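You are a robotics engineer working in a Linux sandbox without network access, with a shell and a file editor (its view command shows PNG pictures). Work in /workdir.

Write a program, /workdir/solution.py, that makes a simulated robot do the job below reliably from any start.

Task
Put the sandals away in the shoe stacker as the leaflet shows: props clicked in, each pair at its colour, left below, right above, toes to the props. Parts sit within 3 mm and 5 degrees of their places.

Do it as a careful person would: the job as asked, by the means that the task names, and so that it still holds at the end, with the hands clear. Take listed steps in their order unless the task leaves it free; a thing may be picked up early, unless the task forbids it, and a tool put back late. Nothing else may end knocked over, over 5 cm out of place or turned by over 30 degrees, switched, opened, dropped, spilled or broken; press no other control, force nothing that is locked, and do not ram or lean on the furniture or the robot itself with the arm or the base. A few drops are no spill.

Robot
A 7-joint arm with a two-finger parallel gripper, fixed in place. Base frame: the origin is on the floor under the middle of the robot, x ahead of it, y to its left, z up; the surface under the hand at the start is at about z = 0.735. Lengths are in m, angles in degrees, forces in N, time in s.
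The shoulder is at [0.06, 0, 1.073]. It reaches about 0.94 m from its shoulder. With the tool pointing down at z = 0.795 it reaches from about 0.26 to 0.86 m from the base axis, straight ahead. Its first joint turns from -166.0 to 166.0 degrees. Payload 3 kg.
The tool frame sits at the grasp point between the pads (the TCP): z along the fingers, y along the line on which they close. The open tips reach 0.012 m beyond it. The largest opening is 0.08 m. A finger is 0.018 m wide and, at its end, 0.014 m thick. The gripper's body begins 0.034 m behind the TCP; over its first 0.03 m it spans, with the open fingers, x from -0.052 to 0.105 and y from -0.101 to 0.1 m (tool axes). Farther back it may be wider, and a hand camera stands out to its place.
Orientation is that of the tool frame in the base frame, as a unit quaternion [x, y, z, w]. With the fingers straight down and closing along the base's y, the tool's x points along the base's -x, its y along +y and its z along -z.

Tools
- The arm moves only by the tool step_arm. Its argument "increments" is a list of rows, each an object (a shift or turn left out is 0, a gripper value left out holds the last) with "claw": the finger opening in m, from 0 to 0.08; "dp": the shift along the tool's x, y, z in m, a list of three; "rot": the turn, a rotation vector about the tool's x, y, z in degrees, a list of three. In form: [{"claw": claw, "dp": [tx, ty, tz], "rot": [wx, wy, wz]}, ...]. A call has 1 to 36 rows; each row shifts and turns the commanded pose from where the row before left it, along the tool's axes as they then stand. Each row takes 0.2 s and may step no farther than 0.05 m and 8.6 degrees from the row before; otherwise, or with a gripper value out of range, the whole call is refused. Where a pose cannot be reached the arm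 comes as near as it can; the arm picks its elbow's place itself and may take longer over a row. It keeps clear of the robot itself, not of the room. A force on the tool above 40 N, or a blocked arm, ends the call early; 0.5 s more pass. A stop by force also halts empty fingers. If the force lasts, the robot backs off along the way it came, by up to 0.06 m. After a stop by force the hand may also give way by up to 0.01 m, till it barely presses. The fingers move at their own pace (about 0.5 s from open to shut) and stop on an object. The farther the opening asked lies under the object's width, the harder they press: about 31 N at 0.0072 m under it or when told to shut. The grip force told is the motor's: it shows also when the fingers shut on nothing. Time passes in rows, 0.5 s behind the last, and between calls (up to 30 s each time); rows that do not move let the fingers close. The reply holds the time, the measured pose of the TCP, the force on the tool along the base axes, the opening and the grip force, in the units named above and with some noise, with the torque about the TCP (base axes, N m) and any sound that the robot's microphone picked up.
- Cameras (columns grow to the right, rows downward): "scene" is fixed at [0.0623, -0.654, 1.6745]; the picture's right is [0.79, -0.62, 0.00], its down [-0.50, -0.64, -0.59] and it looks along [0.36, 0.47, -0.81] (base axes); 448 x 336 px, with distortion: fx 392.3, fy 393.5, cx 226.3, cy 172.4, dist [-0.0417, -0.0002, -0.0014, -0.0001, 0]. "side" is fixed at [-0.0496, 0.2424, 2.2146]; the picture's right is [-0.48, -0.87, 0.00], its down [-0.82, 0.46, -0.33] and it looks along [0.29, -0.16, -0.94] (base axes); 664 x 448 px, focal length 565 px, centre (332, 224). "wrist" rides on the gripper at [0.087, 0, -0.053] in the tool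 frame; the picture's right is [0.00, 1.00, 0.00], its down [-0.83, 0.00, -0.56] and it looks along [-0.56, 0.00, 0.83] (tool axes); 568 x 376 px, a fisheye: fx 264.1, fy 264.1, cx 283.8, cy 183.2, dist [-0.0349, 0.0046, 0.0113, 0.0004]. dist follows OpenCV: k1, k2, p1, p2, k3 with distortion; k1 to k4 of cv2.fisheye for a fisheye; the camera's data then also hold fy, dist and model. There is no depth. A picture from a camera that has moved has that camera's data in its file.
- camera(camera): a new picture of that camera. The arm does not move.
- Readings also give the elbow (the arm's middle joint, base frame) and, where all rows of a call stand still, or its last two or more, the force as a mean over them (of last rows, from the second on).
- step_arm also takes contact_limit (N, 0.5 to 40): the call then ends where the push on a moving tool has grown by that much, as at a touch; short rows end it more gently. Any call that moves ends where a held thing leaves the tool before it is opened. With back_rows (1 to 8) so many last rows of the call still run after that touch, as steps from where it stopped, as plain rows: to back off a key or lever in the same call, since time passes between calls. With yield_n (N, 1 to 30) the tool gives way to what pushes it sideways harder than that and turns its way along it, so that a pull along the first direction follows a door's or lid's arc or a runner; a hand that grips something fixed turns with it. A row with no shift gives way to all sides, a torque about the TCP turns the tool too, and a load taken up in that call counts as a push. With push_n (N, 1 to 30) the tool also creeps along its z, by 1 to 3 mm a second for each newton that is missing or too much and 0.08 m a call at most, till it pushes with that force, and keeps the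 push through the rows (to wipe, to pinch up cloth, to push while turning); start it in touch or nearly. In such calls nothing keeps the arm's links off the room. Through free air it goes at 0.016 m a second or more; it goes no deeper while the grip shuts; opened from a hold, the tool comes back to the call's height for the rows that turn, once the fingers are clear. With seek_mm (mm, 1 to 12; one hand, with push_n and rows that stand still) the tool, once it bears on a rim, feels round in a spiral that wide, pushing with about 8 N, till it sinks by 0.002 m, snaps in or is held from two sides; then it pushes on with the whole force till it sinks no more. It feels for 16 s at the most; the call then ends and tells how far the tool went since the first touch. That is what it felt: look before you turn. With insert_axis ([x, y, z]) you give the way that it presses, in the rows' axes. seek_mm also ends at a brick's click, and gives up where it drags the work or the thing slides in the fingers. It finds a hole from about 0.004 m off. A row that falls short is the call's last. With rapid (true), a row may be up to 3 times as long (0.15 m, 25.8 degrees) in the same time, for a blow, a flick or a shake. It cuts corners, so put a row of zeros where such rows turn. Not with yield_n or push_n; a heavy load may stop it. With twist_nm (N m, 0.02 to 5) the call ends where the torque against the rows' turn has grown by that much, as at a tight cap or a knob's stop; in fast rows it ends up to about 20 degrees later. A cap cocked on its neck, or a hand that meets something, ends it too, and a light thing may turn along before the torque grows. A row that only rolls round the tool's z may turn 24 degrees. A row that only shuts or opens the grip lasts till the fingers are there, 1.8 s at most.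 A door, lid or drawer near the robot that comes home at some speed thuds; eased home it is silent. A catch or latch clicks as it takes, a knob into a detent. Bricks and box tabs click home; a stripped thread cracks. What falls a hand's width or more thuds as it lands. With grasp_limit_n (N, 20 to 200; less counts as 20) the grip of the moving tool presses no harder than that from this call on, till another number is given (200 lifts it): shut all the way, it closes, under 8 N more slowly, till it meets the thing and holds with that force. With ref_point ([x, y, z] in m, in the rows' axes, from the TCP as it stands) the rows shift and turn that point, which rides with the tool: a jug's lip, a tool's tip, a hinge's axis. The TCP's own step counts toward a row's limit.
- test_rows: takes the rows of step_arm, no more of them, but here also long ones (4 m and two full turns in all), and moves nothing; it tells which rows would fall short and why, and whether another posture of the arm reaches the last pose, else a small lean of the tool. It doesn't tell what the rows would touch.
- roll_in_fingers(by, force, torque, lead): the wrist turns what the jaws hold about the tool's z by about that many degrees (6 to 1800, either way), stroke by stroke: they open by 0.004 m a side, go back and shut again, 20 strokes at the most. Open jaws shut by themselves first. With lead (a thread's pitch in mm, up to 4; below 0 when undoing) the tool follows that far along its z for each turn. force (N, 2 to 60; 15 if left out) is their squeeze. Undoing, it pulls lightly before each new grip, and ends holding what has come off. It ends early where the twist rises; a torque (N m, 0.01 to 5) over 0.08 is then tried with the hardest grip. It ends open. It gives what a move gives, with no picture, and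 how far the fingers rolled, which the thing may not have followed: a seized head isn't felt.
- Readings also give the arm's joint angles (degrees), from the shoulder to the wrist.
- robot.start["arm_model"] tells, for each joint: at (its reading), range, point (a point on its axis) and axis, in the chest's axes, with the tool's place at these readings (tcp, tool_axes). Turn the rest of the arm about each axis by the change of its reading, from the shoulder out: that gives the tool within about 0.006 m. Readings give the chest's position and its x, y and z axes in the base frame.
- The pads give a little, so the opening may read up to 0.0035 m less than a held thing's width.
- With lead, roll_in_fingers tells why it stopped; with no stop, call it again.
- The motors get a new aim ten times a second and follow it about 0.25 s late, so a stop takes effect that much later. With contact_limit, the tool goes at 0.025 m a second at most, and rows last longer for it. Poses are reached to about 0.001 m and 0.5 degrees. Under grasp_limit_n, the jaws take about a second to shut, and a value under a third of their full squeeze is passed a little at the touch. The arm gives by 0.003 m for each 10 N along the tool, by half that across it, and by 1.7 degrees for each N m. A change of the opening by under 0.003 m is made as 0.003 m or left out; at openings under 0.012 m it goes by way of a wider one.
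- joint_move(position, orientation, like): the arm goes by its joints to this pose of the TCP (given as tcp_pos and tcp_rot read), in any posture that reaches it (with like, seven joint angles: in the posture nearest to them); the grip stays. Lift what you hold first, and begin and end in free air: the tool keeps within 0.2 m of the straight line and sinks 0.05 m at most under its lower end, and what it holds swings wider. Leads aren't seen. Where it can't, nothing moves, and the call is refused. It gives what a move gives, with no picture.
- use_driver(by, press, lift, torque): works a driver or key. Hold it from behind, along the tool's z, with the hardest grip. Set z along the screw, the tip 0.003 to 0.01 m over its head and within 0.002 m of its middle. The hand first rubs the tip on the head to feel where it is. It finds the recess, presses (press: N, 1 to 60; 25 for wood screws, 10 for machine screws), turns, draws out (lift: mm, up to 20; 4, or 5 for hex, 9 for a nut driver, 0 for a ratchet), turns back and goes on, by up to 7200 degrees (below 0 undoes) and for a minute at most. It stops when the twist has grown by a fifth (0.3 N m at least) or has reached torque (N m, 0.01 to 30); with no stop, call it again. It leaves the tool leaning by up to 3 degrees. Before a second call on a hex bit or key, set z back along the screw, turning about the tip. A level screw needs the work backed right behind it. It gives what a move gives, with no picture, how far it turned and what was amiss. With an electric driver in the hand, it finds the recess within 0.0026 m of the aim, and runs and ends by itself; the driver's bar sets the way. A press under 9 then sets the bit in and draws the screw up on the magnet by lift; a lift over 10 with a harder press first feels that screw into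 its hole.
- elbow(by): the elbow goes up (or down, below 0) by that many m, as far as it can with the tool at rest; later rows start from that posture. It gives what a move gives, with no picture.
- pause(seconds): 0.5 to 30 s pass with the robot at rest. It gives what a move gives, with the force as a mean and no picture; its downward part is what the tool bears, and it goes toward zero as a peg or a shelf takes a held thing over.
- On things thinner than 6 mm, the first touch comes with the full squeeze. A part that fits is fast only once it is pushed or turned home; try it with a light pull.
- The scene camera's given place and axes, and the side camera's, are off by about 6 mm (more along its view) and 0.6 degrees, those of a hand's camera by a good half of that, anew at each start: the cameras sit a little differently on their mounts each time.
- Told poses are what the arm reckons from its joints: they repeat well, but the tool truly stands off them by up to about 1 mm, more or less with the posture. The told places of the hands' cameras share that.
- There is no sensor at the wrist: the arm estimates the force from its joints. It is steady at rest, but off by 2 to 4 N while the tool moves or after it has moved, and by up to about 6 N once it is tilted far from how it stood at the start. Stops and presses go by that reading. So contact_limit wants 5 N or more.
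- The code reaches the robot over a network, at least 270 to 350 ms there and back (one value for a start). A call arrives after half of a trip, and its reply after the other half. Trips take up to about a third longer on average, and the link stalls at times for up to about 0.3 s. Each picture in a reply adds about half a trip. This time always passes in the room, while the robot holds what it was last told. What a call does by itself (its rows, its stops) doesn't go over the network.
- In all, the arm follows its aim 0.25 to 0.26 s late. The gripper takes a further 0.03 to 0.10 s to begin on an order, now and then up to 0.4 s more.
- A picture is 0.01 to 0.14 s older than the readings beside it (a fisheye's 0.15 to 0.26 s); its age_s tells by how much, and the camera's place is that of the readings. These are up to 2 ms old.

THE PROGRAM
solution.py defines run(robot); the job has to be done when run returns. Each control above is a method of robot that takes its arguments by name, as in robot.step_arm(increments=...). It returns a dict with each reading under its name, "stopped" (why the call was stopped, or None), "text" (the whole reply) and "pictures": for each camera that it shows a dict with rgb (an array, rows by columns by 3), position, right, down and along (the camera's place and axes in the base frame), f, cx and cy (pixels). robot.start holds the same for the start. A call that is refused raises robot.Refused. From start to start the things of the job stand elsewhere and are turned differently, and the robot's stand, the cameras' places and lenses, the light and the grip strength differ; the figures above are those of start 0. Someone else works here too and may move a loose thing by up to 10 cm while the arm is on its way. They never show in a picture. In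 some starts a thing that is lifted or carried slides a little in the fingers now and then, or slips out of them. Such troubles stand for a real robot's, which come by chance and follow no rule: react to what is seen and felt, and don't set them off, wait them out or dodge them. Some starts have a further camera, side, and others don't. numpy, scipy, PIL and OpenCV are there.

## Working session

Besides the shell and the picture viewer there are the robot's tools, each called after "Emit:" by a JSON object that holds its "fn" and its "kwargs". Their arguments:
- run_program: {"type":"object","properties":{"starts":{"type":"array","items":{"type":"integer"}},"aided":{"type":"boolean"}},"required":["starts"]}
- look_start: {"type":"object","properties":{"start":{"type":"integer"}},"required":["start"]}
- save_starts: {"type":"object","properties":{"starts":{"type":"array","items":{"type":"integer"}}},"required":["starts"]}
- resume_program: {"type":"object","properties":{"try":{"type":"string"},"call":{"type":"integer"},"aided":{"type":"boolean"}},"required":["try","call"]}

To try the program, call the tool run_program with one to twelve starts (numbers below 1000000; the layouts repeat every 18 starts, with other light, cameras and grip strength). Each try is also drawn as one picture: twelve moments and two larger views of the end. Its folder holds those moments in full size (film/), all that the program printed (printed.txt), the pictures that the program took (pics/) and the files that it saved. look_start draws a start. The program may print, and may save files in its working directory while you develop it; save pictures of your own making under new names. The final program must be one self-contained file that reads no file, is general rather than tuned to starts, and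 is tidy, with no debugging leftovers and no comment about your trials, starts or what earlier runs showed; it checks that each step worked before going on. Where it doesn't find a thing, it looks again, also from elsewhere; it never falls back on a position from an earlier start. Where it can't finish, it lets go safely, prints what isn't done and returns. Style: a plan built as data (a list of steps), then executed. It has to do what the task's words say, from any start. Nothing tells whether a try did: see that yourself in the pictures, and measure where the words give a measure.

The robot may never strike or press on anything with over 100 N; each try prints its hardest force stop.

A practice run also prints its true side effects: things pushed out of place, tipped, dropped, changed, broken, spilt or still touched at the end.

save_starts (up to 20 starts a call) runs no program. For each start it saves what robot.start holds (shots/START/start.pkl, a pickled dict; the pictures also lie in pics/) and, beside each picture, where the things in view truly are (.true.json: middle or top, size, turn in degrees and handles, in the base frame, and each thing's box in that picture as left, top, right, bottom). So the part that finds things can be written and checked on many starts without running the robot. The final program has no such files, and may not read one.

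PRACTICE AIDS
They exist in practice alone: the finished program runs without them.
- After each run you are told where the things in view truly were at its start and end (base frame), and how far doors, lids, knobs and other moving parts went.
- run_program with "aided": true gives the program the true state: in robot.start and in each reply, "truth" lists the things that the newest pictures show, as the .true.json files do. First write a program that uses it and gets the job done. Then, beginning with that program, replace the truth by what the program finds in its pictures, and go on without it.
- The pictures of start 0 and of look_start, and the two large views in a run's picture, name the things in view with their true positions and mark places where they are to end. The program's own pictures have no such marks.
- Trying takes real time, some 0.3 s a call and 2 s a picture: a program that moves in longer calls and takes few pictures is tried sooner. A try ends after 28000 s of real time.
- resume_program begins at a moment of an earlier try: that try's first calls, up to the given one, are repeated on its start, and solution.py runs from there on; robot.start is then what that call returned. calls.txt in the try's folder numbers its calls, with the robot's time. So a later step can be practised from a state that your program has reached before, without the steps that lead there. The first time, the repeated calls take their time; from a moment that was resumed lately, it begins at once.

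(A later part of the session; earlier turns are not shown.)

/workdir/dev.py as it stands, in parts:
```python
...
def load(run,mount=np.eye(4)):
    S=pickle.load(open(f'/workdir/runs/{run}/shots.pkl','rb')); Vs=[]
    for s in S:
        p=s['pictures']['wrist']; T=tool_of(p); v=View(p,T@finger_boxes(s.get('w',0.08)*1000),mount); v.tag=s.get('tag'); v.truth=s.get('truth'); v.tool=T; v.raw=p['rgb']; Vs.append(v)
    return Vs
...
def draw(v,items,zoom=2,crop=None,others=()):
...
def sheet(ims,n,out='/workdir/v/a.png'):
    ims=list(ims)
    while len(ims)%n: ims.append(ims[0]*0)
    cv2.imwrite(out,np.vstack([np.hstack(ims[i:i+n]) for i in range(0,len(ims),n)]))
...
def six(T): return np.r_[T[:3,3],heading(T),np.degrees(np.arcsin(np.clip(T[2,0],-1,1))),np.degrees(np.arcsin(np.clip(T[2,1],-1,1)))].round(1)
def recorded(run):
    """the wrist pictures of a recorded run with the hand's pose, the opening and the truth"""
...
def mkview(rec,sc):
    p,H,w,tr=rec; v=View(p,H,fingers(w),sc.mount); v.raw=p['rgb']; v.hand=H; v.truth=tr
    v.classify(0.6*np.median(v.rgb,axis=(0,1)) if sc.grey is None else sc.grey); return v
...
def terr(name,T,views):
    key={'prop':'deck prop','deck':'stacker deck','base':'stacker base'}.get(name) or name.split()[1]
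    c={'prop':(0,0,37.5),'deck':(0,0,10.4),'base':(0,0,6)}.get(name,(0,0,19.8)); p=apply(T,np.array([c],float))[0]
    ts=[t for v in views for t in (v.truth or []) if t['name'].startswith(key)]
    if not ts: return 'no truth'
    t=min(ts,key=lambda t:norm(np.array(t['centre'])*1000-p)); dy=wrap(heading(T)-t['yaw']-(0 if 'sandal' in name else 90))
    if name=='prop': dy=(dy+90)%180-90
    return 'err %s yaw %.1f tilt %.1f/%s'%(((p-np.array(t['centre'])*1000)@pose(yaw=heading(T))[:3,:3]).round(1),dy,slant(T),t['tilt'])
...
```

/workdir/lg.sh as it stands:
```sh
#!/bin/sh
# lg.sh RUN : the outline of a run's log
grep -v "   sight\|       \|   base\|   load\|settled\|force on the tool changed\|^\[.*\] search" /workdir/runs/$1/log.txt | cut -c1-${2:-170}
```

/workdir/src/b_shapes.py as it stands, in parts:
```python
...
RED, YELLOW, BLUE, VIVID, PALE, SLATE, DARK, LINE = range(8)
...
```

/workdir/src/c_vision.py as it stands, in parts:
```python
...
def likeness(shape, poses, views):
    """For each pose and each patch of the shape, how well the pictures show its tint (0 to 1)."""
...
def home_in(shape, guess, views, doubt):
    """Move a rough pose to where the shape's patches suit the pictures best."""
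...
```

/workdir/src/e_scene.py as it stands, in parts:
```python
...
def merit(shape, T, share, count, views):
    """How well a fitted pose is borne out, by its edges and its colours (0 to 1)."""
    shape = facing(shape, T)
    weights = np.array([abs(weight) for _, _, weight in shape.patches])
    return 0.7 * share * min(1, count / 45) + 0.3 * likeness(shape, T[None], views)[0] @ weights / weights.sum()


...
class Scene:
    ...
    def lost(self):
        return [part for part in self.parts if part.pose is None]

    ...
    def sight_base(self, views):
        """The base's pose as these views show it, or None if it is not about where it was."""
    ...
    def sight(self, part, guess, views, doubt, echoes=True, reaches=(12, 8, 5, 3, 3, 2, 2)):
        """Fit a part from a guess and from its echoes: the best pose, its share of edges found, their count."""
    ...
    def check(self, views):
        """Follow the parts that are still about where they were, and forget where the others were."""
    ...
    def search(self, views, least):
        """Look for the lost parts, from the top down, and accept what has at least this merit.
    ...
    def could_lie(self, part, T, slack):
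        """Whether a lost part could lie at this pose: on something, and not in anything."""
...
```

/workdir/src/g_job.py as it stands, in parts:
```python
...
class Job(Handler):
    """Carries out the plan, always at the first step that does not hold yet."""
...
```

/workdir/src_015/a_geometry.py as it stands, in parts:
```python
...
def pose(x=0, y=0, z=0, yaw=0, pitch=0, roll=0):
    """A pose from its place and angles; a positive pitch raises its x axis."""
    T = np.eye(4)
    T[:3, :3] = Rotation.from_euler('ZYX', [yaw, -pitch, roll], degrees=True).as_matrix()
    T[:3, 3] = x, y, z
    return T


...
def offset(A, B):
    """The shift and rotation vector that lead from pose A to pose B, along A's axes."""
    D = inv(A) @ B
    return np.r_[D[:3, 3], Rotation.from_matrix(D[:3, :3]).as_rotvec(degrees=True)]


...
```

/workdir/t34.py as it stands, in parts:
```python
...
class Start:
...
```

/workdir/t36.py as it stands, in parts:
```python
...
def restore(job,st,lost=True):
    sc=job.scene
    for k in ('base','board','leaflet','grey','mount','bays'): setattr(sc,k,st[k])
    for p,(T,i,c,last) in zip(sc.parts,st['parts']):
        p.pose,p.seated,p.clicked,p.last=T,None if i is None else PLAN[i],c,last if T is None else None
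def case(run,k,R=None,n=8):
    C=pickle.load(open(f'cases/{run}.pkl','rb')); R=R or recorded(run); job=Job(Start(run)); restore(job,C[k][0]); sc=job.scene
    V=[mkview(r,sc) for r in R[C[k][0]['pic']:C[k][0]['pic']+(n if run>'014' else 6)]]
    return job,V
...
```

```bash
cd /workdir; ./lg.sh 018_start100 | head -120
```

```text
[  0 p0   0.0] SURVEY
[  4 p1   4.5] find_base True (array([354.1, 485.6, 757.5,  44.9,   0. ,   0. ]), 'truth: not in view') 0.5s
[ 28 p9  44.2] calibrate True [-1.68, 2.06, -4.33, -0.23, -0.14, -0.12] [357.1 485.6 758.1  45.    0.    0. ] err [-0.9 -1.   1.1] yaw -0.0 tilt 0.0/0
[ 28 p9  44.2] colours True [118.5 112.7 104.4] {'red': 100, 'yellow': 0, 'blue': -100}
[ 28 p9  44.2] board True [-49.    0.4 -14.5  -0.   -0.    0. ] [160.6 -90.4 -22.    4.7   0.1   0.1]
[ 28 p9  44.2] STEP prop yellow
[ 28 p9  44.2]  approach prop [-178.8 -135.   -14.7   89.6    0.1    0.1] grip [ 0.  0. 52. -0.  0.  0.] lean 0 80 strain 0.3
[ 36 p10  76.8]  picked [ 0.1  1.5  0.6  0.1  0.4 -0. ] w 69.6 f 27.3 [ 51.  11.  -5. 160.   2.  10. -91.]
[ 44 p13  87.7]  lined up [ 0.3  0.3 19.3  0.  -0.2 -0.4] [ 66.  39. -11.  99.  10.  43.   5.]
[ 46 p13  93.3]    >> step_arm ['heard: snap'] F [-5.5, -7.9, 24.0]
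[ 46 p13  93.3]  click True True [ 0.7  0.2 -0.7 -0.3 -0.6  0. ]
[ 50 p14  98.2]  INSPECT prop yellow True [ 0.  0.  0.  0.  0. -0.]
[ 50 p14  98.2] STEP prop red
[ 50 p14  98.2]  approach prop [-178.8  211.2  -14.   -90.6    0.6    0.3] grip [ 0.  0. 58. -0.  0.  0.] lean 1 80 strain 0.2
[ 58 p15 113.1]  picked [ 0.5  0.2  0.1 -0.2  0.1  0.3] w 69.3 f 26.7 [ 80.  23.   7. 134.  -9.  23. -41.]
[ 66 p17 124.1]  lined up [-0.   0.1 18.9 -0.2 -0.1 -0.3] [ 73.  43. -10.  92.   9.  46.  15.]
[ 68 p17 129.9]    >> step_arm ['heard: snap'] F [-5.9, -10.1, 25.3]
[ 68 p17 129.9]  click True True [ 0.3  0.  -0.8  0.1  0.1  0. ]
[ 72 p18 134.3]  INSPECT prop red True [-0. -0.  0.  0.  0.  0.]
[ 72 p18 134.3] STEP prop blue
[ 72 p18 134.3]  approach prop [-180.9 -210.5  -14.5   89.7   -0.2    0.4] grip [ 0.  0. 58. -0.  0.  0.] lean 0 80 strain 0.3
[ 80 p19 149.8]  picked [-0.2  0.   0.5 -0.   0.4  0.2] w 69.7 f 27.0 [  49.   11.  -13.  158.    9.   12. -108.]
[ 85 p21 157.2]  lined up [-0.1 -0.3 18.8  0.1  0.  -0. ] [ 62.  38. -15. 102.  13.  43.  -6.]
[ 87 p21 163.5]    >> step_arm ['heard: snap'] F [-5.1, -5.6, 25.0]
[ 87 p21 163.5]  click True True [ 0.6 -0.1 -0.3  0.2 -0.4 -0. ]
[ 91 p22 168.4]  INSPECT prop blue True [ 0.  0.  0.  0.  0. -0.]
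[ 91 p22 168.4]  approach left yellow sandal [-163.7  356.7  -14.4  -92.1   -1.    -0.6] grip [-53.    2.2  16.  180.  -25.   -0. ] lean 24 68 strain -2.2
[ 94 p23 176.6] FLIP left yellow sandal [-168.6  274.7  -14.3   89.8    0.     0. ]
[ 99 p23 185.5]  picked [-0.1 -0.5  0.3  0.3  0.   0.2] w 34.7 f 16.3 [ 99.  61.   5.  67. -16.  75. -23.]
[102 p23 193.9] TROUBLE <run_path>.Trouble: flipped on purpose [ 51.6 554.7 872.6 135.   84.8  -0. ] w 67.5
[103 p23 195.4] SURVEY
[104 p23 195.4]    test: (row 6: joint 5 at its end (1 is at the shoulder); short by 0.002 m and 6.0 degrees; anoth
[108 p24 207.4] REGROUP [  26.4   47.2   73.2  118.6  -54.9   59.1 -206.5]
[164 p42 340.5] TILTED yellow beach sandal 172 [-124.9  250.7    2.9] -176.0 [0.729, 0.792]
[164 p42 340.5] STEP left yellow sandal yellow
[164 p42 340.5] stopover left yellow sandal (array([ 52.,   0.,  14.,  -0., -36.,   0.]), array([-168.9,  274.9,  -14.3,   89.8,    0. ,    0. ])) 4.6s
[164 p42 340.5]  approach left yellow sandal [-122.6  249.1   18.4  -41.3    6.4    0.8] grip [ 52.   0.  14.  -0. -36.   0.] lean 30 76 strain 2.2
[167 p43 378.1] stopover left yellow sandal (array([ 36.4,   0. ,  10. ,  -0. , -11.3,   0. ]), array([-168.9,  249.9,   18.2,   89.8,   14. ,    0. ])) 8.3s
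[167 p43 378.1]  approach left yellow sandal [-121.7  245.2   20.7  -46.1    3.5    0. ] grip [ 36.4   0.   10.   -0.  -11.3   0. ] lean 8 75.5 strain 4.2
[170 p44 389.8] TROUBLE <run_path>.Trouble: the left yellow sandal is not where it was [ 25.  574.7 847.4  -0.7   7.7   0.2] w 67.5
[171 p44 392.3] SURVEY
[204 p55 442.9] TILTED yellow beach sandal 172 [-124.9  250.7    2.9] -176.0 [0.729, 0.792]
[204 p55 442.9] STEP left yellow sandal yellow
[204 p55 442.9] stopover left yellow sandal (array([ 52.,   0.,  14.,  -0., -36.,   0.]), array([-168.8,  274.9,  -14.3,   89.8,    0. ,    0. ])) 5.5s
[204 p55 442.9]  approach left yellow sandal [-122.8  248.6   18.2  -41.5    6.7    3.5] grip [ 52.   0.  14.  -0. -36.   0.] lean 30 76 strain 2.3
[207 p56 480.8] TROUBLE <run_path>.Trouble: the left yellow sandal is not where it was [-19.6 564.8 826.5   3.8  29.    3.6] w 67.5
[208 p56 484.2] SURVEY
[241 p67 535.5] TILTED yellow beach sandal 172 [-124.8  250.7    2.9] -176.0 [0.729, 0.792]
[241 p67 535.5] STEP left yellow sandal yellow
[241 p67 535.5] stopover left yellow sandal (array([ 52.,   0.,  14.,  -0., -36.,   0.]), array([-168.8,  274.9,  -14.3,   89.8,    0. ,    0. ])) 4.1s
[241 p67 535.5]  approach left yellow sandal [-122.8  249.1   18.3  -41.2    6.5    1.5] grip [ 52.   0.  14.  -0. -36.   0.] lean 29 76 strain 2.2
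[244 p68 572.9] stopover left yellow sandal (array([ 36.4,   0. ,  10. ,  -0. , -11.3,   0. ]), array([-168.8,  249.9,   18.2,   89.8,   14. ,    0. ])) 6.1s
[244 p68 572.9]  approach left yellow sandal [-121.6  244.8   20.8  -46.5    3.3    0.5] grip [ 36.4   0.   10.   -0.  -11.3   0. ] lean 8 75.5 strain 4.2
[247 p69 582.4] TROUBLE <run_path>.Trouble: the left yellow sandal is not where it was [ 25.  574.8 847.4  -1.2   8.    0.7] w 67.5
[248 p69 584.8] SURVEY
[281 p80 635.2] TILTED yellow beach sandal 172 [-124.9  250.7    2.9] -176.0 [0.729, 0.792]
[281 p80 635.2] STEP left yellow sandal yellow
[281 p80 635.2] stopover left yellow sandal (array([ 52.,   0.,  14.,  -0., -36.,   0.]), array([-168.8,  274.9,  -14.3,   89.8,    0. ,    0. ])) 5.7s
[281 p80 635.2]  approach left yellow sandal [-122.8  249.    18.6  -41.4    6.5    1.9] grip [ 52.   0.  14.  -0. -36.   0.] lean 30 76 strain 2.2
[284 p81 672.6] stopover left yellow sandal (array([ 36.4,   0. ,  10. ,  -0. , -11.3,   0. ]), array([-168.9,  249.9,   18.2,   89.8,   14. ,    0. ])) 5.9s
[284 p81 672.6]  approach left yellow sandal [-121.1  244.5   20.8  -46.4    3.2    0.5] grip [ 36.4   0.   10.   -0.  -11.3   0. ] lean 8 75.5 strain 4.2
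[287 p82 682.2] TROUBLE <run_path>.Trouble: the left yellow sandal is not where it was [ 25.4 574.1 846.9  -1.1   8.4   0.7] w 67.5
[288 p82 684.6] SURVEY
[321 p93 735.2] TILTED yellow beach sandal 172 [-124.9  250.7    2.9] -176.0 [0.729, 0.792]
[321 p93 735.2] STEP left yellow sandal yellow
[321 p93 735.2] stopover left yellow sandal (array([ 52.,   0.,  14.,  -0., -36.,   0.]), array([-168.8,  274.9,  -14.3,   89.8,    0. ,    0. ])) 3.2s
[321 p93 735.2]  approach left yellow sandal [-122.8  248.9   18.4  -41.4    6.4    2.2] grip [ 52.   0.  14.  -0. -36.   0.] lean 30 76 strain 2.2
[324 p94 772.6] stopover left yellow sandal (array([ 36.4,   0. ,  10. ,  -0. , -11.3,   0. ]), array([-168.9,  249.8,   18.2,   89.8,   14. ,    0. ])) 5.2s
[324 p94 772.6]  approach left yellow sandal [-120.4  243.1   20.2  -47.2    3.4    0.8] grip [ 36.4   0.   10.   -0.  -11.3   0. ] lean 8 75.5 strain 4.2
[327 p95 781.6] TROUBLE <run_path>.Trouble: the left yellow sandal is not where it was [ 27.6 574.4 846.7  -2.    7.8   0.9] w 67.5
[328 p95 784.2] SURVEY
[361 p106 833.7] TILTED yellow beach sandal 172 [-124.8  250.6    2.9] -176.0 [0.729, 0.792]
[361 p106 833.7] STEP left yellow sandal yellow
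[361 p106 833.7] stopover left yellow sandal (array([ 52.,   0.,  14.,  -0., -36.,   0.]), array([-168.8,  274.8,  -14.3,   89.8,    0. ,    0. ])) 3.1s
[361 p106 833.7]  approach left yellow sandal [-123.   248.2   18.2  -41.7    6.7    5.5] grip [ 52.   0.  14.  -0. -36.   0.] lean 30 76 strain 2.3
[364 p107 871.0] TROUBLE <run_path>.Trouble: the left yellow sandal is not where it was [-20.  564.3 827.    3.2  29.    5.4] w 67.5
[365 p107 873.7] SURVEY
[398 p118 924.4] TILTED yellow beach sandal 172 [-125.   250.7    2.9] -176.0 [0.729, 0.792]
[398 p118 924.4] STEP left yellow sandal yellow
[398 p118 924.4] stopover left yellow sandal (array([ 52.,   0.,  14.,  -0., -36.,   0.]), array([-168.9,  274.9,  -14.3,   89.8,    0. ,    0. ])) 3.4s
[398 p118 924.4]  approach left yellow sandal [-123.2  248.4   18.3  -41.5    6.7    4.8] grip [ 52.   0.  14.  -0. -36.   0.] lean 30 76 strain 2.3
[401 p119 961.7] stopover left yellow sandal (array([ 36.4,   0. ,  10. ,  -0. , -11.3,   0. ]), array([-169. ,  249.9,   18.2,   89.8,   14. ,    0. ])) 5.7s
[401 p119 961.7]  approach left yellow sandal [-120.5  241.7   19.9  -47.8    2.9    3.1] grip [ 36.4   0.   10.   -0.  -11.3   0. ] lean 9 75.5 strain 4.2
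[404 p120 970.9] TROUBLE <run_path>.Trouble: the left yellow sandal is not where it was [ 27.5 572.2 845.6  -2.5   8.6   3.4] w 67.5
[405 p120 973.4] SURVEY
[438 p131 1023.1] TILTED yellow beach sandal 172 [-124.9  250.6    2.9] -176.0 [0.729, 0.792]
[438 p131 1023.1] STEP left yellow sandal yellow
[438 p131 1023.1] stopover left yellow sandal (array([ 52.,   0.,  14.,  -0., -36.,   0.]), array([-168.8,  274.8,  -14.3,   89.8,    0. ,    0. ])) 3.2s
[438 p131 1023.1]  approach left yellow sandal [-122.3  249.4   18.8  -41.     6.5   -1.2] grip [ 52.   0.  14.  -0. -36.   0.] lean 30 76 strain 3.6
[441 p132 1060.4] stopover left yellow sandal (array([ 36.4,   0. ,  10. ,  -0. , -11.3,   0. ]), array([-168.9,  249.8,   18.2,   89.8,   14. ,    0. ])) 5.3s
[441 p132 1060.4]  approach left yellow sandal [-121.8  247.    20.9  -45.3    3.8   -2.2] grip [ 36.4   0.   10.   -0.  -11.3   0. ] lean 8 75.5 strain 4.2
[449 p133 1078.0]  picked [ 0.7 -0.5  0.6 -0.   0.1 -0.3] w 46.8 f 8.9 [104.  35. -12. 119.   2.  28.  88.]
[449 p133 1078.0]  setting down left yellow sandal 
[459 p135 1097.0]  set down
[459 p135 1097.0] STEP left yellow sandal yellow
[459 p135 1097.0] stopover left yellow sandal (array([ 52.,   0.,  14.,  -0., -36.,   0.]), array([-168.8,  274.8,  -14.3,   89.8,    0. ,    0. ])) 3.4s
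[459 p135 1097.0]  approach left yellow sandal [-168.5  243.7   15.5   91.1   13.9    0.1] grip [ 52.   0.  14.  -0. -36.   0.] lean 22 76 strain 5.8
[467 p136 1113.5]  picked [ 0.5  0.2  0.2  0.   0.1 -0.1] w 45.2 f 9.6 [ 52.  32.  33. 138.  35.   4. -92.]
[467 p136 1113.5]  setting down left yellow sandal arc
[478 p137 1137.6]  set down
[478 p137 1137.6] STEP left yellow sandal yellow
[478 p137 1137.6]  approach left yellow sandal [-163.9  285.3  -14.9   95.6   -0.2    0.2] grip [-21.    2.2  13.5  -0.    0.    0. ] lean 0 68 strain 0.3
[486 p138 1149.6]  picked [ 1.   0.3  0.1 -0.  -0.1  0.5] w 36.1 f 13.6 [ 57.  40.  30. 120. -42.  30. -22.]
[493 p140 1161.3]  lined up [ 0.  -0.3 10.  -0.1 -0.1 -0.1] [ 39.  32.  18. 125. -20.  27.  27.]
[494 p140 1163.2]  lowered True [-0.4  1.  -0.8 -0.1 -0.1 -0.1]
[498 p141 1167.2]  INSPECT left yellow sandal yellow True [-1.4  1.  -1.   0.   0.7 -0.2]
[498 p141 1167.2] STEP left red sandal red
[498 p141 1167.2]  approach left red sandal [  48.4 -388.4  -15.4   85.1    0.2   -0.6] grip [-21.    2.2  13.5  -0.    0.    0. ] lean 1 68 strain 2.5
[506 p142 1183.0]  picked [ 0.2  0.1  0.5  0.2  0.2 -0.4] w 33.7 f 13.3 [ -1.  49.  23.  98. -29.  38. -91.]
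[511 p144 1192.7]  lined up [-0.1 -0.3  9.8 -0.3  0.2 -0. ] [ 46.  36.  21. 118. -24.  30.  40.]
[512 p144 1195.3]  lowered True [-0.2 -0.1 -0.8  0.3  0.1 -0. ]
[516 p145 1199.2]  INSPECT left red sandal red True [-0.5  0.2 -0.3 -0.1 -0.1 -0.4]
[516 p145 1199.2] NO FLIP left blue sandal False
[516 p145 1199.2] STEP left blue sandal blue
[516 p145 1199.2] stopover left blue sandal (array([ 37. ,  -0.8,  34.8, -90. , -22.5,  -0. ]), array([ 50.9, 349. , -14.4, -90.2,  -0. ,  -0. ])) 13.4s
[516 p145 1199.2]  approach left blue sandal [156.9 348.9 -18.8 -68.4  -4.9  -1. ] grip [ 37.   -0.8  34.8 -90.  -22.5  -0. ] lean 22 51 strain 4.7
[525 p146 1236.5]  picked [ 0.7 -0.2 -1.1  0.1 -0.  -0.1] w 25.8 f 26.4 [  59.   85.   44.   42.  -54.   45. -154.]
[525 p146 1236.5]  setting down left blue sandal 
[533 p148 1249.7]  set down
[533 p148 1249.7] STEP left blue sandal blue
```

```bash
cd /workdir; cat dev.py; cat t13.py; grep -n "sight left yellow" runs/018_start100/log.txt | head -20
```

```text
import pickle,time,sys,glob,os
src=''.join(open(f).read() for f in sorted(glob.glob('/workdir/src/*.py')))
exec(compile(src,'sol','exec'),globals())
np.set_printoptions(precision=2,suppress=True,linewidth=200)
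FLIP=np.diag([-1.,1,-1,1])
def finger_boxes(w):
    h=w/2
    return boxes(*[b for s in (-1,1) for b in ((-10,10,s*(h-2),s*(h+15),-13,13),(-12,12,s*(h+4),s*(h+36),-36,-8))])
def tool_of(pic):
    C=np.eye(4); C[:3,:3]=Rotation.from_matrix(np.array([pic['right'],pic['down'],pic['along']]).T).as_matrix(); C[:3,3]=np.array(pic['position'])*1000
    M=np.eye(4); M[:3,:3]=Rotation.from_matrix(np.array([[0,1,0],[-0.829,0,-0.559],[-0.559,0,0.829]]).T).as_matrix(); M[:3,3]=87,0,-53
    return C@inv(M)
def load(run,mount=np.eye(4)):
    S=pickle.load(open(f'/workdir/runs/{run}/shots.pkl','rb')); Vs=[]
    for s in S:
        p=s['pictures']['wrist']; T=tool_of(p); v=View(p,T@finger_boxes(s.get('w',0.08)*1000),mount); v.tag=s.get('tag'); v.truth=s.get('truth'); v.tool=T; v.raw=p['rgb']; Vs.append(v)
    return Vs
def truth_pose(t):
    yaw=t['yaw']+(90 if 'sandal' not in t['name'] else 0)
    z=757.5 if t['name']=='stacker base' else t['foot_top_z'][0]*1000
    return pose(t['centre'][0]*1000,t['centre'][1]*1000,z,yaw)
def draw(v,items,zoom=2,crop=None,others=()):
    im=cv2.resize(v.raw[...,::-1],None,fx=zoom,fy=zoom,interpolation=cv2.INTER_CUBIC); im=(im*(0.75+0.25*cv2.resize(v.field,None,fx=zoom,fy=zoom)[...,None])).astype(np.uint8); allp=[]
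    sol=np.array([b for sh,T in items for b in T@sh.solids]+list(others))
    for sh,T in items:
        P=apply(T,sh.edges[:,:3]); uv=v.project(P[v.sees_edges(placed(sh.edges,T),sol)]); allp.append(uv)
        for a in (uv+0.5)*zoom-0.5: cv2.circle(im,tuple(np.round(a).astype(int)),1 if zoom>1 else 0,(0,255,0),-1)
    if crop is not None:
        c=allp[0].mean(0) if len(allp[0]) else np.array([284,188]); o=np.clip((c-crop).astype(int),0,[568-2*crop[0],376-2*crop[1]])*zoom
        im=im[o[1]:o[1]+2*crop[1]*zoom,o[0]:o[0]+2*crop[0]*zoom]
    return im[::-1,::-1].copy()
def sheet(ims,n,out='/workdir/v/a.png'):
    ims=list(ims)
    while len(ims)%n: ims.append(ims[0]*0)
    cv2.imwrite(out,np.vstack([np.hstack(ims[i:i+n]) for i in range(0,len(ims),n)]))
def calibrate_dev(Vs,B,use=None):
    marks=lattice((-100,0,100),(-130,0,130),(0,)); obs=[]
    for v in (Vs if use is None else [Vs[i] for i in use]):
        T,share,n=fit(BASE,B,[v],(8,8,5,1,1,2),reaches=(12,8,5,3,3,2,2))
        if share>0.6 and n>250: obs.append((v,v.project(apply(T,marks)),v.sees(apply(T,marks))))
    def res(x):
        P=apply(B@pose(*x[6:]),marks); M=nudge(x[:6])
        return np.concatenate([(v.project(P,v.told@M)-q)[ok].ravel() for v,q,ok in obs]+[x[:3]/4,x[3:6]/0.4,[(B[2,3]+x[8]-757.5)/0.3]])
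    r=least_squares(res,np.zeros(10),loss='soft_l1',f_scale=0.5); x=r.x
    for v in Vs: v.camera=v.told@nudge(x[:6])
    return B@pose(*x[6:]),x,len(obs),np.median(abs(r.fun))
def six(T): return np.r_[T[:3,3],heading(T),np.degrees(np.arcsin(np.clip(T[2,0],-1,1))),np.degrees(np.arcsin(np.clip(T[2,1],-1,1)))].round(1)
def recorded(run):
    """the wrist pictures of a recorded run with the hand's pose, the opening and the truth"""
    out=[]; last=None
    for n,kw,r in pickle.load(open(f'/workdir/runs/{run}/tape.pkl','rb')):
        if isinstance(r,str): continue
        if 'tcp_pos' in r: last=r
        if n=='camera':
            p=r['pictures']['wrist']; p=dict(p,rgb=cv2.imdecode(np.frombuffer(p['rgb'],np.uint8),1))
            T=np.eye(4); T[:3]=np.c_[Rotation.from_quat(last['tcp_rot']).as_matrix(),np.array(last['tcp_pos'])*1000]
            out.append((p,T@TO_TOOL,last['grip_width']*1000,r.get('truth')))
    return out
def mkview(rec,sc):
    p,H,w,tr=rec; v=View(p,H,fingers(w),sc.mount); v.raw=p['rgb']; v.hand=H; v.truth=tr
    v.classify(0.6*np.median(v.rgb,axis=(0,1)) if sc.grey is None else sc.grey); return v
def first_survey(R,n0=1):
    sc=Scene(); v=mkview(R[n0-1],sc); ov=OVERVIEWS[n0-1]
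    assert sc.find_base([v],ov@pose(pitch=20)@pose(z=BAY_Z-1060),(330,520))
    V=[mkview(r,sc) for r in R[n0:n0+8]]
    assert sc.calibrate(V) and sc.read_colours(V); sc.sight_base(V); assert sc.find_board_and_leaflet(V)
    return sc,V
def terr(name,T,views):
    key={'prop':'deck prop','deck':'stacker deck','base':'stacker base'}.get(name) or name.split()[1]
    c={'prop':(0,0,37.5),'deck':(0,0,10.4),'base':(0,0,6)}.get(name,(0,0,19.8)); p=apply(T,np.array([c],float))[0]
    ts=[t for v in views for t in (v.truth or []) if t['name'].startswith(key)]
    if not ts: return 'no truth'
    t=min(ts,key=lambda t:norm(np.array(t['centre'])*1000-p)); dy=wrap(heading(T)-t['yaw']-(0 if 'sandal' in name else 90))
    if name=='prop': dy=(dy+90)%180-90
    return 'err %s yaw %.1f tilt %.1f/%s'%(((p-np.array(t['centre'])*1000)@pose(yaw=heading(T))[:3,:3]).round(1),dy,slant(T),t['tilt'])
def show_parts(sc,V):
    for p in sc.parts:
        if p.pose is None: print('  ',p.kind.name,'MISSING'); continue
        _,sh,n=sc.sight(p,p.pose,V,(1,1,1,1,1,1),False,(2,)); print('  ',p.kind.name,six(inv(sc.base)@p.pose),'share %.2f n %d merit %.2f'%(sh,n,merit(p.kind.shape,p.pose,sh,n,V)),terr(p.kind.name,p.pose,V))
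from dev import *
run=sys.argv[1]; R=recorded(run); ims=[]
for k in sys.argv[2:]:
    ims.append(R[int(k)-1][0]['rgb'][::-1,::-1,::-1].copy()); cv2.putText(ims[-1],k,(5,20),0,0.7,(0,255,0),2)
sheet(ims,3 if len(ims)>4 else 2)
45:[ 53 p15 103.7]    sight left yellow sandal share 0.78 n 113 merit 0.78 moved [-0.7 -0.  -0.  -0.  -1.  -0.2] err [0.7 0.4 0.5] yaw -0.1 tilt 0.7/0
75:[ 94 p23 176.6]    sight left yellow sandal share 0.95 n 129 merit 0.92 moved [-1.  -0.1 -0.7 -0.  -1.3 -0.2] err [ 0.2  0.3 -0.2] yaw -0.0 tilt 0.7/0
120:[167 p43 378.1]    sight left yellow sandal share 0.54 n 87 merit 0.53 moved [-3.1 -2.3 -2.6  0.4 -3.   4.9] err [ 5.1 -1.5 -2. ] yaw 175.0 tilt 176.5/172
125:[170 p44 389.8]    sight left yellow sandal share 0.42 n 96 merit 0.45 moved [ 0.7  2.4 -0.8  0.2 -2.4 -2.6] err [ 5.3  0.6 -1.2] yaw 177.6 tilt 178.9/172
154:[207 p56 480.8]    sight left yellow sandal share 0.52 n 89 merit 0.50 moved [-0.9 -2.4 -2.3  0.4 -4.7  5.6] err [ 3.6 -1.5 -2.4] yaw 174.1 tilt 176.6/172
183:[244 p68 572.9]    sight left yellow sandal share 0.56 n 88 merit 0.53 moved [-3.4 -2.4 -3.   0.5 -3.3  5.4] err [ 5.4 -1.6 -1.9] yaw 174.7 tilt 176.6/172
188:[247 p69 582.4]    sight left yellow sandal share 0.41 n 96 merit 0.44 moved [ 0.5  2.5 -0.5  0.1 -2.  -3. ] err [ 5.7  0.7 -1.3] yaw 177.6 tilt 178.6/172
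217:[284 p81 672.6]    sight left yellow sandal share 0.57 n 87 merit 0.53 moved [-3.9 -2.2 -2.6  0.9 -3.4  5.1] err [ 6.  -1.4 -1.9] yaw 174.8 tilt 176.8/172
222:[287 p82 682.2]    sight left yellow sandal share 0.42 n 96 merit 0.45 moved [ 1.6  2.1 -0.7  0.2 -1.9 -2.7] err [ 5.1  0.3 -1.2] yaw 177.5 tilt 178.7/172
251:[324 p94 772.6]    sight left yellow sandal share 0.60 n 86 merit 0.57 moved [-5.4 -2.7 -2.6  0.9 -3.2  5.9] err [ 7.4 -1.6 -2.4] yaw 174.0 tilt 176.5/172
256:[327 p95 781.6]    sight left yellow sandal share 0.44 n 96 merit 0.48 moved [ 1.6  2.5 -1.   0.1 -2.3 -3.6] err [ 6.7  0.4 -1.3] yaw 177.6 tilt 178.7/172
285:[364 p107 871.0]    sight left yellow sandal share 0.49 n 89 merit 0.49 moved [-2.1 -2.2 -2.3  0.9 -4.9  6. ] err [ 4.8 -1.1 -2.7] yaw 173.5 tilt 175.3/172
314:[401 p119 961.7]    sight left yellow sandal share 0.52 n 87 merit 0.50 moved [-6.2 -3.1 -2.7  1.2 -4.3  6.5] err [ 8.7 -1.7 -2.8] yaw 173.3 tilt 175.7/172
319:[404 p120 970.9]    sight left yellow sandal share 0.36 n 96 merit 0.40 moved [ 2.1  2.7 -0.6  0.1 -1.7 -3. ] err [ 7.2  0.6 -1.9] yaw 176.3 tilt 176.7/172
348:[441 p132 1060.4]    sight left yellow sandal share 0.57 n 86 merit 0.54 moved [-1.7 -1.5 -2.3  0.6 -2.5  4.3] err [ 3.4 -1.1 -1.8] yaw 175.9 tilt 175.6/172
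353:[444 p133 1069.1]    sight left yellow sandal share 0.54 n 96 merit 0.57 moved [ 2.4  1.3  1.1  0.   1.4 -3.5] err [ 0.5  0.2 -2.7] yaw 179.4 tilt 174.3/172
360:[459 p135 1097.0]    sight left yellow sandal share 0.82 n 96 merit 0.70 moved [ 5.3 -0.4  4.1  0.2 -0.1 -1.3] err [ 0.2  0.4 -2.6] yaw 179.3 tilt 166.1/165
367:[462 p136 1103.9]    sight left yellow sandal share 0.94 n 94 merit 0.72 moved [-4.   0.2 -1.5 -0.8  0.4  0. ] err [ 4.3  0.9 -2.1] yaw 179.1 tilt 165.7/165
372:[478 p137 1137.6]    sight left yellow sandal share 0.86 n 128 merit 0.88 moved [10.5 -4.9 -0.5  0.1  0.2  5.8] err [-1.4  0.3  0. ] yaw -0.2 tilt 0.3/0
379:[481 p138 1141.1]    sight left yellow sandal share 0.87 n 106 merit 0.87 moved [ 0.1 -0.1 -0.1 -0.2  0.1 -0.1] err [-1.3  0.2 -0. ] yaw -0.3 tilt 0.4/0
```

```bash
cd /workdir; ./lg.sh 018_start96 | grep -n "FLIP\|TROUBLE\|TILTED\|stopover\|MISSING" | head -60; grep -c . runs/018_start96/log.txt; cp runs/018_start96/cases.pkl cases/018_start96.pkl; cp runs/018_start100/cases.pkl cases/018_start100.pkl; cp runs/018_start92/cases.pkl cases/018_start92.pkl; cp runs/018_start97/cases.pkl cases/018_start97.pkl
```

```text
28:[ 89 p22 170.8] FLIP left yellow sandal [-189.1  250.5  -14.6  -90.     0.    -0. ]
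30:[ 97 p22 189.6] TROUBLE <run_path>.Trouble: flipped on purpose [355.8 352.8 871.7  90.  -70.1   0. ] w 68.3
34:[160 p41 341.5] TILTED yellow beach sandal 165 [-189.3  282.    -0.9] -84.0 [0.716, 0.798]
36:[160 p41 341.5] stopover left yellow sandal (array([ 52.,   0.,  14.,  -0., -36.,   0.]), array([-169.2,  275.6,  -14.6,   90. ,   -0. ,    0. ])) 5.7s
55:[221 p52 490.5] FLIP left blue sandal [-149.5  275.5  -14.6  -89.9    0.    -0. ]
57:[230 p52 515.0] TROUBLE <run_path>.Trouble: flipped on purpose [397.3 379.5 874.  -90.   77.8   0. ] w 68.6
61:[291 p71 656.7] TILTED blue beach sandal 165 [-150.6  307.8   -0.9] -83.0 [0.716, 0.798]
63:[291 p71 656.7] TROUBLE <run_path>.Stuck: no left blue sandal is to be seen [487.8 492.6 998.2  70.  -21.9  -0.1] w 68.6
65:[349 p90 817.5] TILTED blue beach sandal 165 [-150.6  307.8   -0.9] -83.0 [0.716, 0.798]
67:[349 p90 817.5] TROUBLE <run_path>.Stuck: no left blue sandal is to be seen [488.3 492.6 999.8  69.8 -21.9   0.2] w 68.6
240
```

```bash
cd /workdir; export OMP_NUM_THREADS=1; python3 t13.py 018_start100 43 44 135 136; cp v/a.png v/b.png; python3 t13.py 018_start96 53 54 55 56 57 58
```

```text
(no output)
```

View /workdir/v/b.png

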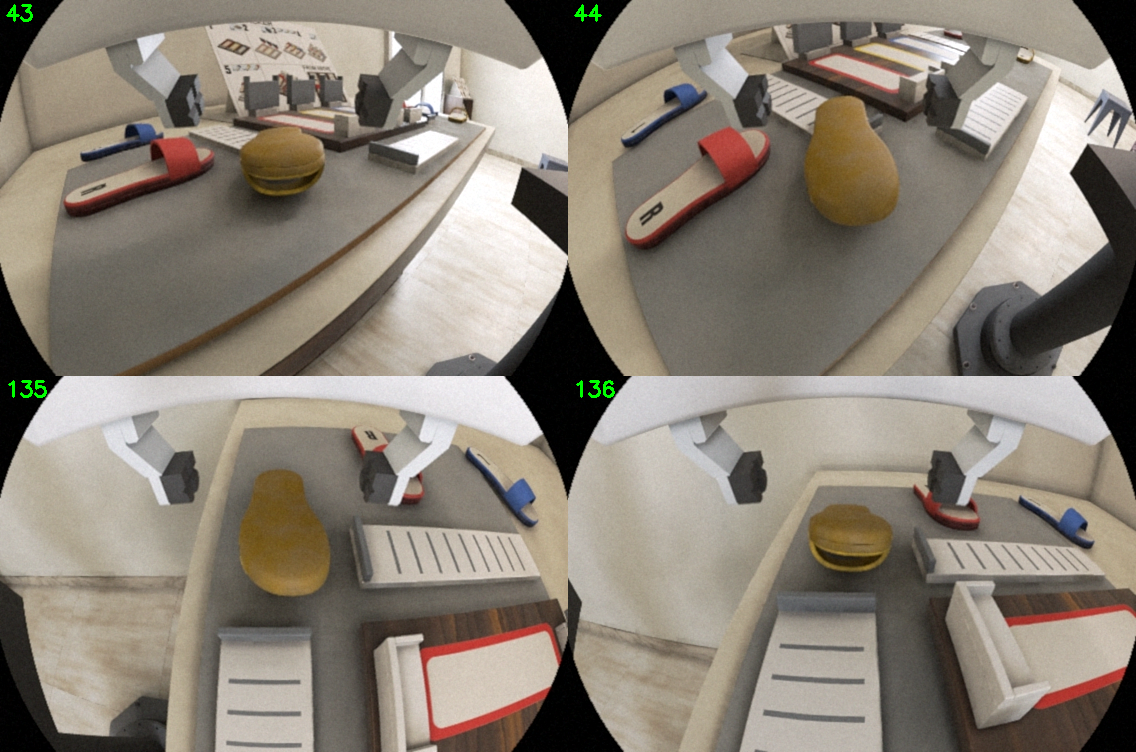

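View /workdir/v/a.png

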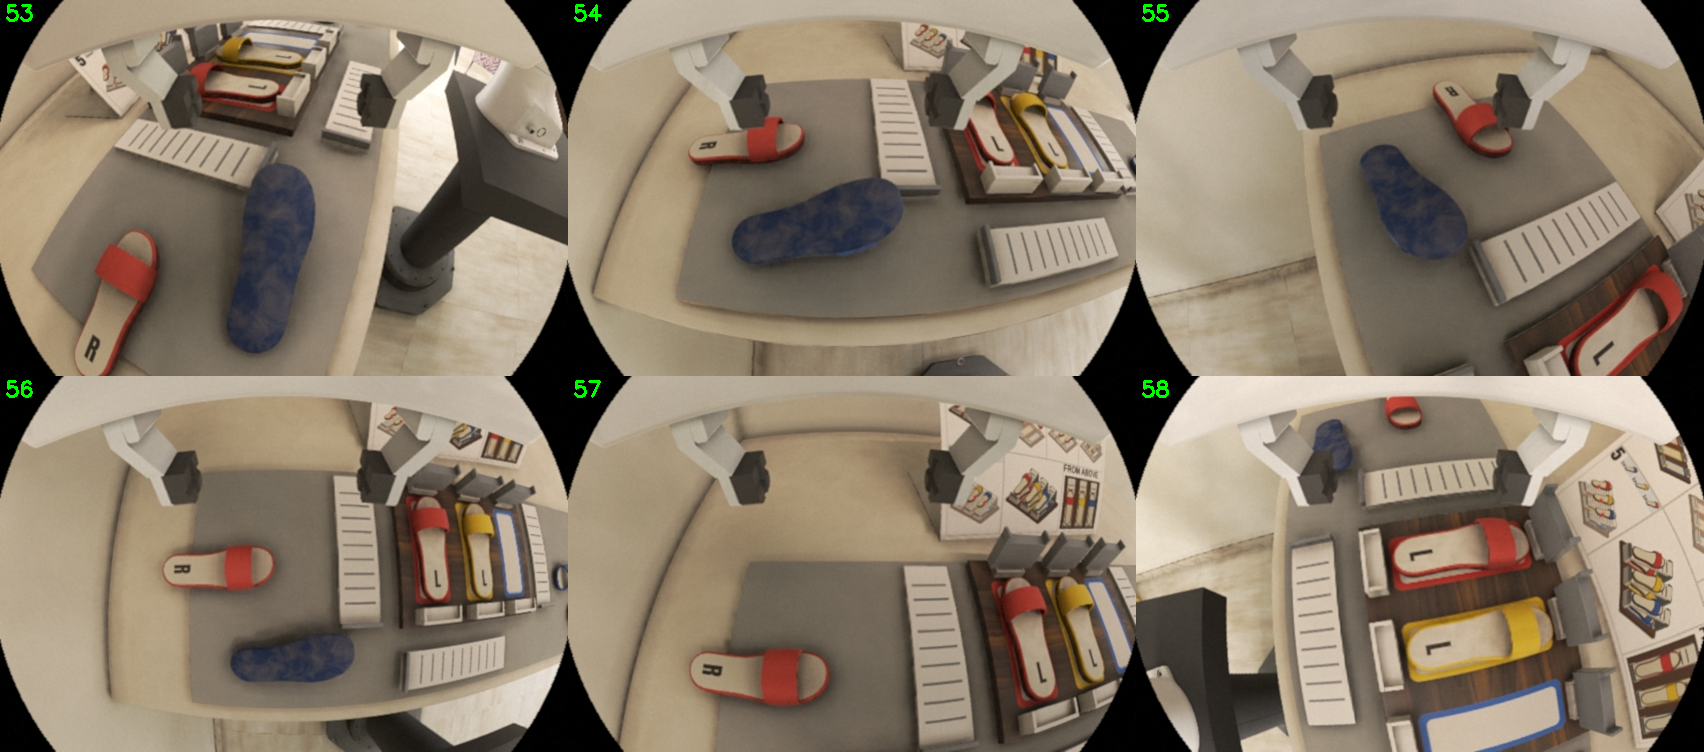

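```bash
cd /workdir; export OMP_NUM_THREADS=1; cat > t44.py <<'E'
from t36 import *
job,V=case('018_start96',2,n=11); sc=job.scene
sc.sight_base(V); sc.check(V); p=sc.lost()[0]; print([q.kind.name for q in sc.lost()])
t=[t for v in V for t in v.truth if t['name'].startswith('blue') and t['tilt']>100][0]; print(t)
for dy in (0,180):
  g=pose(*np.array(t['centre'])*1000,t['yaw']+dy)@pose(pitch=14,roll=180)@pose(z=-19.8)
  doubt=np.array((5,5,7,10,10,7))
  h=home_in(p.kind.shape,g,V,doubt)
  T,sh,n=sc.sight(p,h,V,doubt); print(six(inv(sc.base)@g),six(inv(sc.base)@h),six(inv(sc.base)@T),sh,n,merit(p.kind.shape,T,sh,n,V),likeness(p.kind.shape.under,T[None],V),terr(p.kind.name,T,V),sc.could_lie(p,T,5))
  if dy==0: T0=T
ims=[draw(v,[(p.kind.shape.under,T0)],zoom=2,crop=np.array((130,110))) for v in V[:3]]
job2,V2=case('018_start100',1,n=11); s2=job2.scene; s2.sight_base(V2); s2.check(V2); q=s2.lost()[0]; s2.search(V2,0.55); print(six(inv(s2.base)@q.pose),terr(q.kind.name,q.pose,V2))
R=recorded('018_start100'); W=[mkview(R[k],s2) for k in (42,43)]
for w in W+V2[:1]:
    T,sh,n=s2.sight(q,q.pose,[w],(6,6,2,2,2,6)); print(offset(q.pose,T),sh,n,likeness(q.kind.shape.under,T[None],[w]))
    ims.append(draw(w,[(q.kind.shape.under,q.pose)],zoom=2,crop=np.array((130,110))))
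sheet(ims,3)
cv2.imwrite('v/b.png',np.hstack([V[1].tints[BLUE][::-1,::-1],W[1].tints[YELLOW][::-1,::-1]])*255)
E
python3 t44.py
```

```text
['left blue sandal']
{'name': 'blue beach sandal', 'centre': [0.397, 0.4, 0.757], 'size': [0.16, 0.059, 0.04], 'yaw': -83.0, 'tilt': 165, 'foot_top_z': [0.716, 0.798]}
[-151.2  312.6   18.3   97.1   14.     0. ] [-150.4  310.4   13.9   98.3   15.6    3.9] [-150.9  310.9   14.5   99.7   13.4   -7.7] 0.6800715321582734 511 0.6947371990931104 [[0.71 0.62 1.  ]] err [-1.6 -2.8 -3.7] yaw -177.3 tilt 164.5/165 False
[-150.   303.1   18.3  -82.9   14.     0. ] [-154.1  305.6   18.4  -80.8  -15.    -5.4] [-156.4  313.    22.2  -79.   -18.9    7.5] 0.3170324483350508 492 0.4147870492306086 [[0.69 0.41 0.98]] err [ 0.2 -2.3  4.6] yaw 3.9 tilt 159.6/165 False
[-122.6  248.9   18.2  -41.4    6.6    1.8] err [ 0.7  0.7 -4.4] yaw 179.8 tilt 173.1/172
[-3.27 -2.97 -2.82  0.21 -3.35  5.75] 0.5568852265970846 88 [[0.47 0.26 1.  ]]
[ 0.48  0.66 -1.09  0.19 -0.17  0.56] 0.6147613226468054 94 [[0.71 0.44 1.  ]]
[-0.33 -0.13 -0.07  0.02 -0.47  0.12] 0.4956572414096131 86 [[0.39 0.24 1.  ]][ WARN:0@76.272] global loadsave.cpp:1063 imwrite_ Unsupported depth image for selected encoder is fallbacked to CV_8U.
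```

View /workdir/v/a.png

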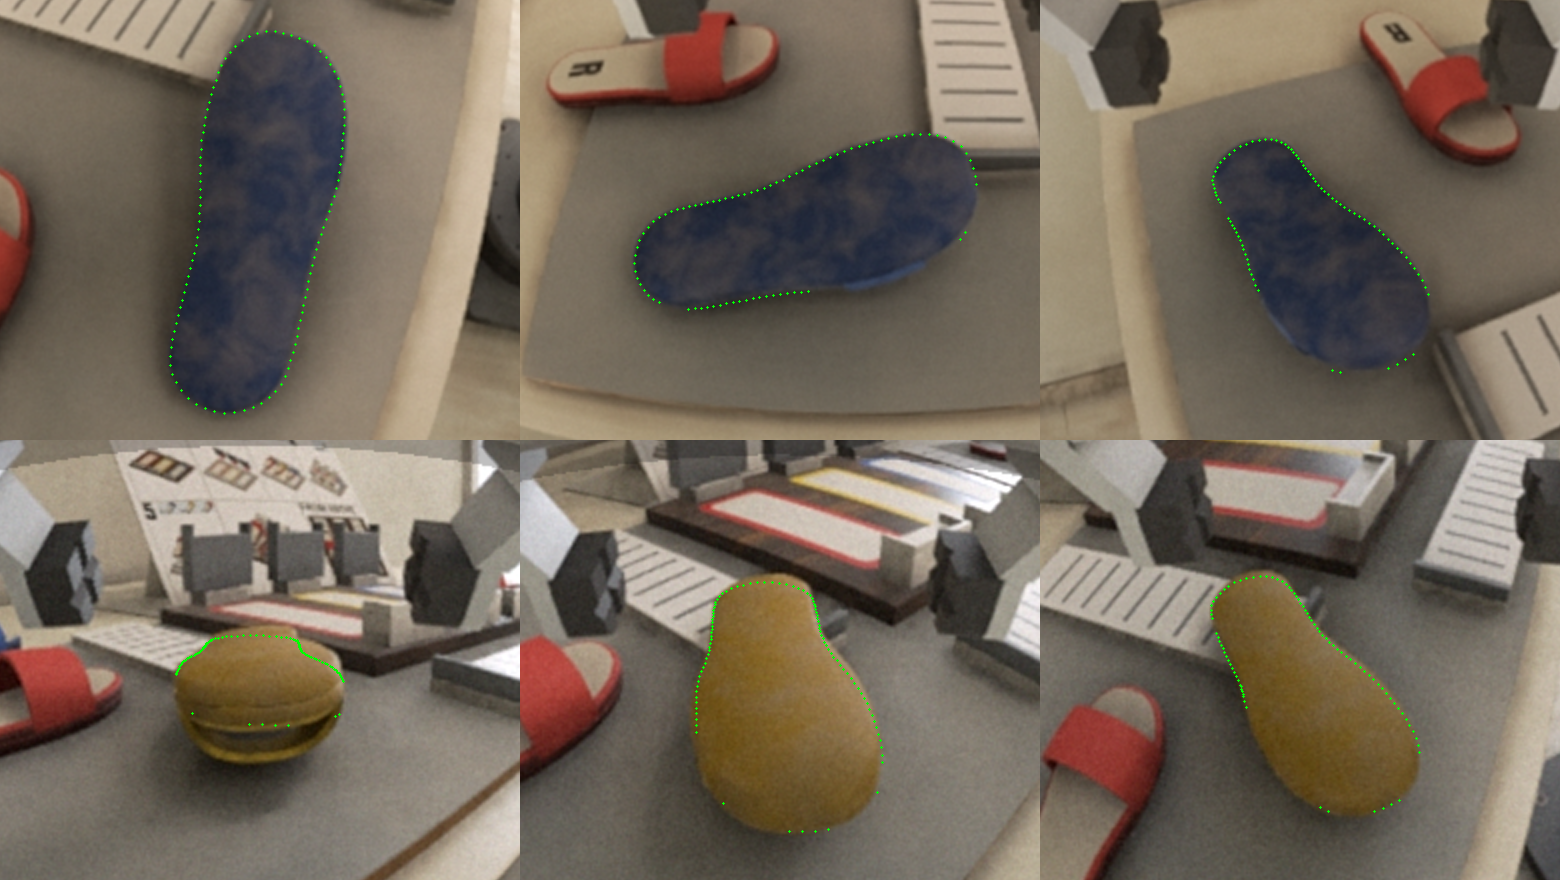

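View /workdir/v/b.png

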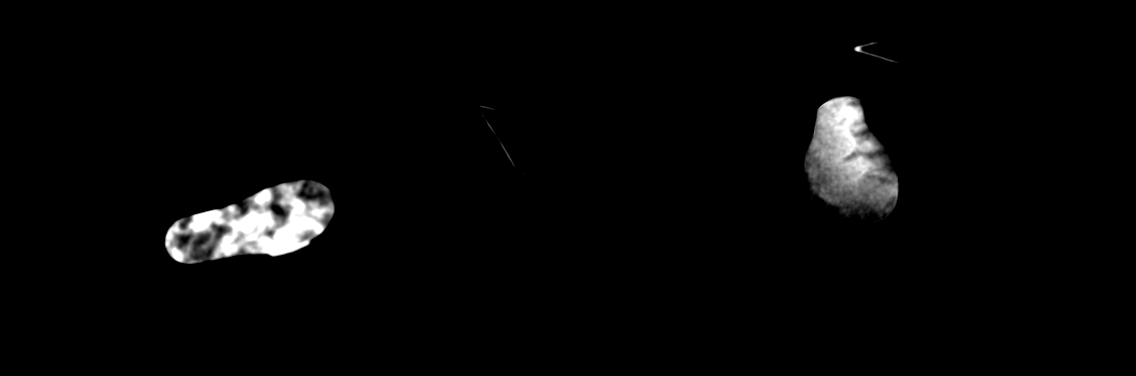

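```bash
cd /workdir; export OMP_NUM_THREADS=1; cat > t45.py <<'E'
# collect every recorded view that shows a sole-up sandal at rest, grouped by the sandal's true pose
from t36 import *
G={}
for run in ('016_start79','018_start92','018_start96','018_start97','018_start100'):
    R=recorded(run); C=pickle.load(open(f'cases/{run}.pkl','rb')); job=Job(Start(run)); restore(job,C[1][0]); sc=job.scene
    for k,r in enumerate(R):
        for t in r[3] or []:
            if 'sandal' in t['name'] and t['tilt']>150:
                c=np.array(t['centre'])*1000
                if norm(c-r[1][:3,3])>330: continue
                key=next((g for g in G if g[0]==run and g[1]==t['name'] and norm(np.array(g[2])-c)<1.5),None) or (run,t['name'],tuple(c),t['yaw'],t['tilt'])
                G.setdefault(key,[])
                if len(G[key])<16:
                    v=mkview(r,sc); v.k=k+1; G[key].append((r,k+1,sc.mount,sc.grey))
for g in G: print(g,[x[1] for x in G[g]])
pickle.dump(G,open('cases/soleup.pkl','wb'))
E
python3 t45.py
```

```text
('016_start79', 'red beach sandal', (np.float64(509.0), np.float64(294.0), np.float64(757.0)), 20.0, 165) [88, 89, 90, 91, 92, 93, 94, 95, 99, 100, 101, 104, 105, 106, 107, 108]
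('018_start92', 'red beach sandal', (np.float64(450.0), np.float64(315.0), np.float64(757.0)), -4.0, 165) [77, 78, 79, 80, 81, 88]
('018_start92', 'blue beach sandal', (np.float64(450.0), np.float64(-281.0), np.float64(757.0)), -8.0, 165) [95, 96, 97, 102, 103, 104, 105, 106]
('018_start96', 'yellow beach sandal', (np.float64(358.0), np.float64(374.0), np.float64(757.0)), -84.0, 165) [23, 24, 25, 26, 27, 28, 34, 35, 36, 40, 41, 42]
('018_start96', 'blue beach sandal', (np.float64(397.0), np.float64(400.0), np.float64(757.0)), -83.0, 165) [53, 54, 55, 56, 57, 64, 65, 66, 70, 71, 72, 73, 74, 75, 76, 83]
('018_start97', 'yellow beach sandal', (np.float64(358.0), np.float64(404.0), np.float64(757.0)), -82.0, 165) [23, 24, 25, 26, 27, 34, 35, 36, 40, 41, 42]
('018_start97', 'blue beach sandal', (np.float64(403.0), np.float64(395.0), np.float64(757.0)), 7.0, 165) [63, 64, 65, 66, 67, 68, 74]
('018_start97', 'red beach sandal', (np.float64(422.0), np.float64(410.0), np.float64(757.0)), 0.0, 165) [97, 98, 99, 100, 101, 108]
('018_start97', 'blue beach sandal', (np.float64(386.0), np.float64(377.0), np.float64(757.0)), -101.0, 165) [115, 116, 117, 118, 119, 120, 126]
('018_start100', 'yellow beach sandal', (np.float64(91.0), np.float64(575.0), np.float64(761.0)), -176.0, 172) [24, 25, 26, 27, 28, 29, 31, 35, 36, 37, 41, 42, 43, 44, 45, 46]
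('018_start100', 'yellow beach sandal', (np.float64(64.0), np.float64(541.0), np.float64(804.0)), -44.0, 165) [134]
('018_start100', 'yellow beach sandal', (np.float64(69.0), np.float64(536.0), np.float64(757.0)), -43.0, 165) [135, 136]
('018_start100', 'red beach sandal', (np.float64(364.0), np.float64(230.0), np.float64(757.0)), 143.0, 165) [185, 186, 187, 192, 193, 194, 195, 196]
('018_start100', 'red beach sandal', (np.float64(544.0), np.float64(318.0), np.float64(805.0)), 16.0, 166) [197]
('018_start100', 'red beach sandal', (np.float64(543.0), np.float64(316.0), np.float64(757.0)), 15.0, 165) [198, 199]
('018_start100', 'blue beach sandal', (np.float64(440.0), np.float64(260.0), np.float64(757.0)), -170.0, 165) [206, 207, 208, 213, 214, 215, 216, 217]
('018_start100', 'blue beach sandal', (np.float64(457.0), np.float64(231.0), np.float64(757.0)), 144.0, 165) [218, 219, 220, 225, 226, 227, 228, 229]
('018_start100', 'blue beach sandal', (np.float64(443.0), np.float64(250.0), np.float64(806.0)), 16.0, 166) [230]
('018_start100', 'blue beach sandal', (np.float64(439.0), np.float64(249.0), np.float64(757.0)), 16.0, 165) [231, 232]
```

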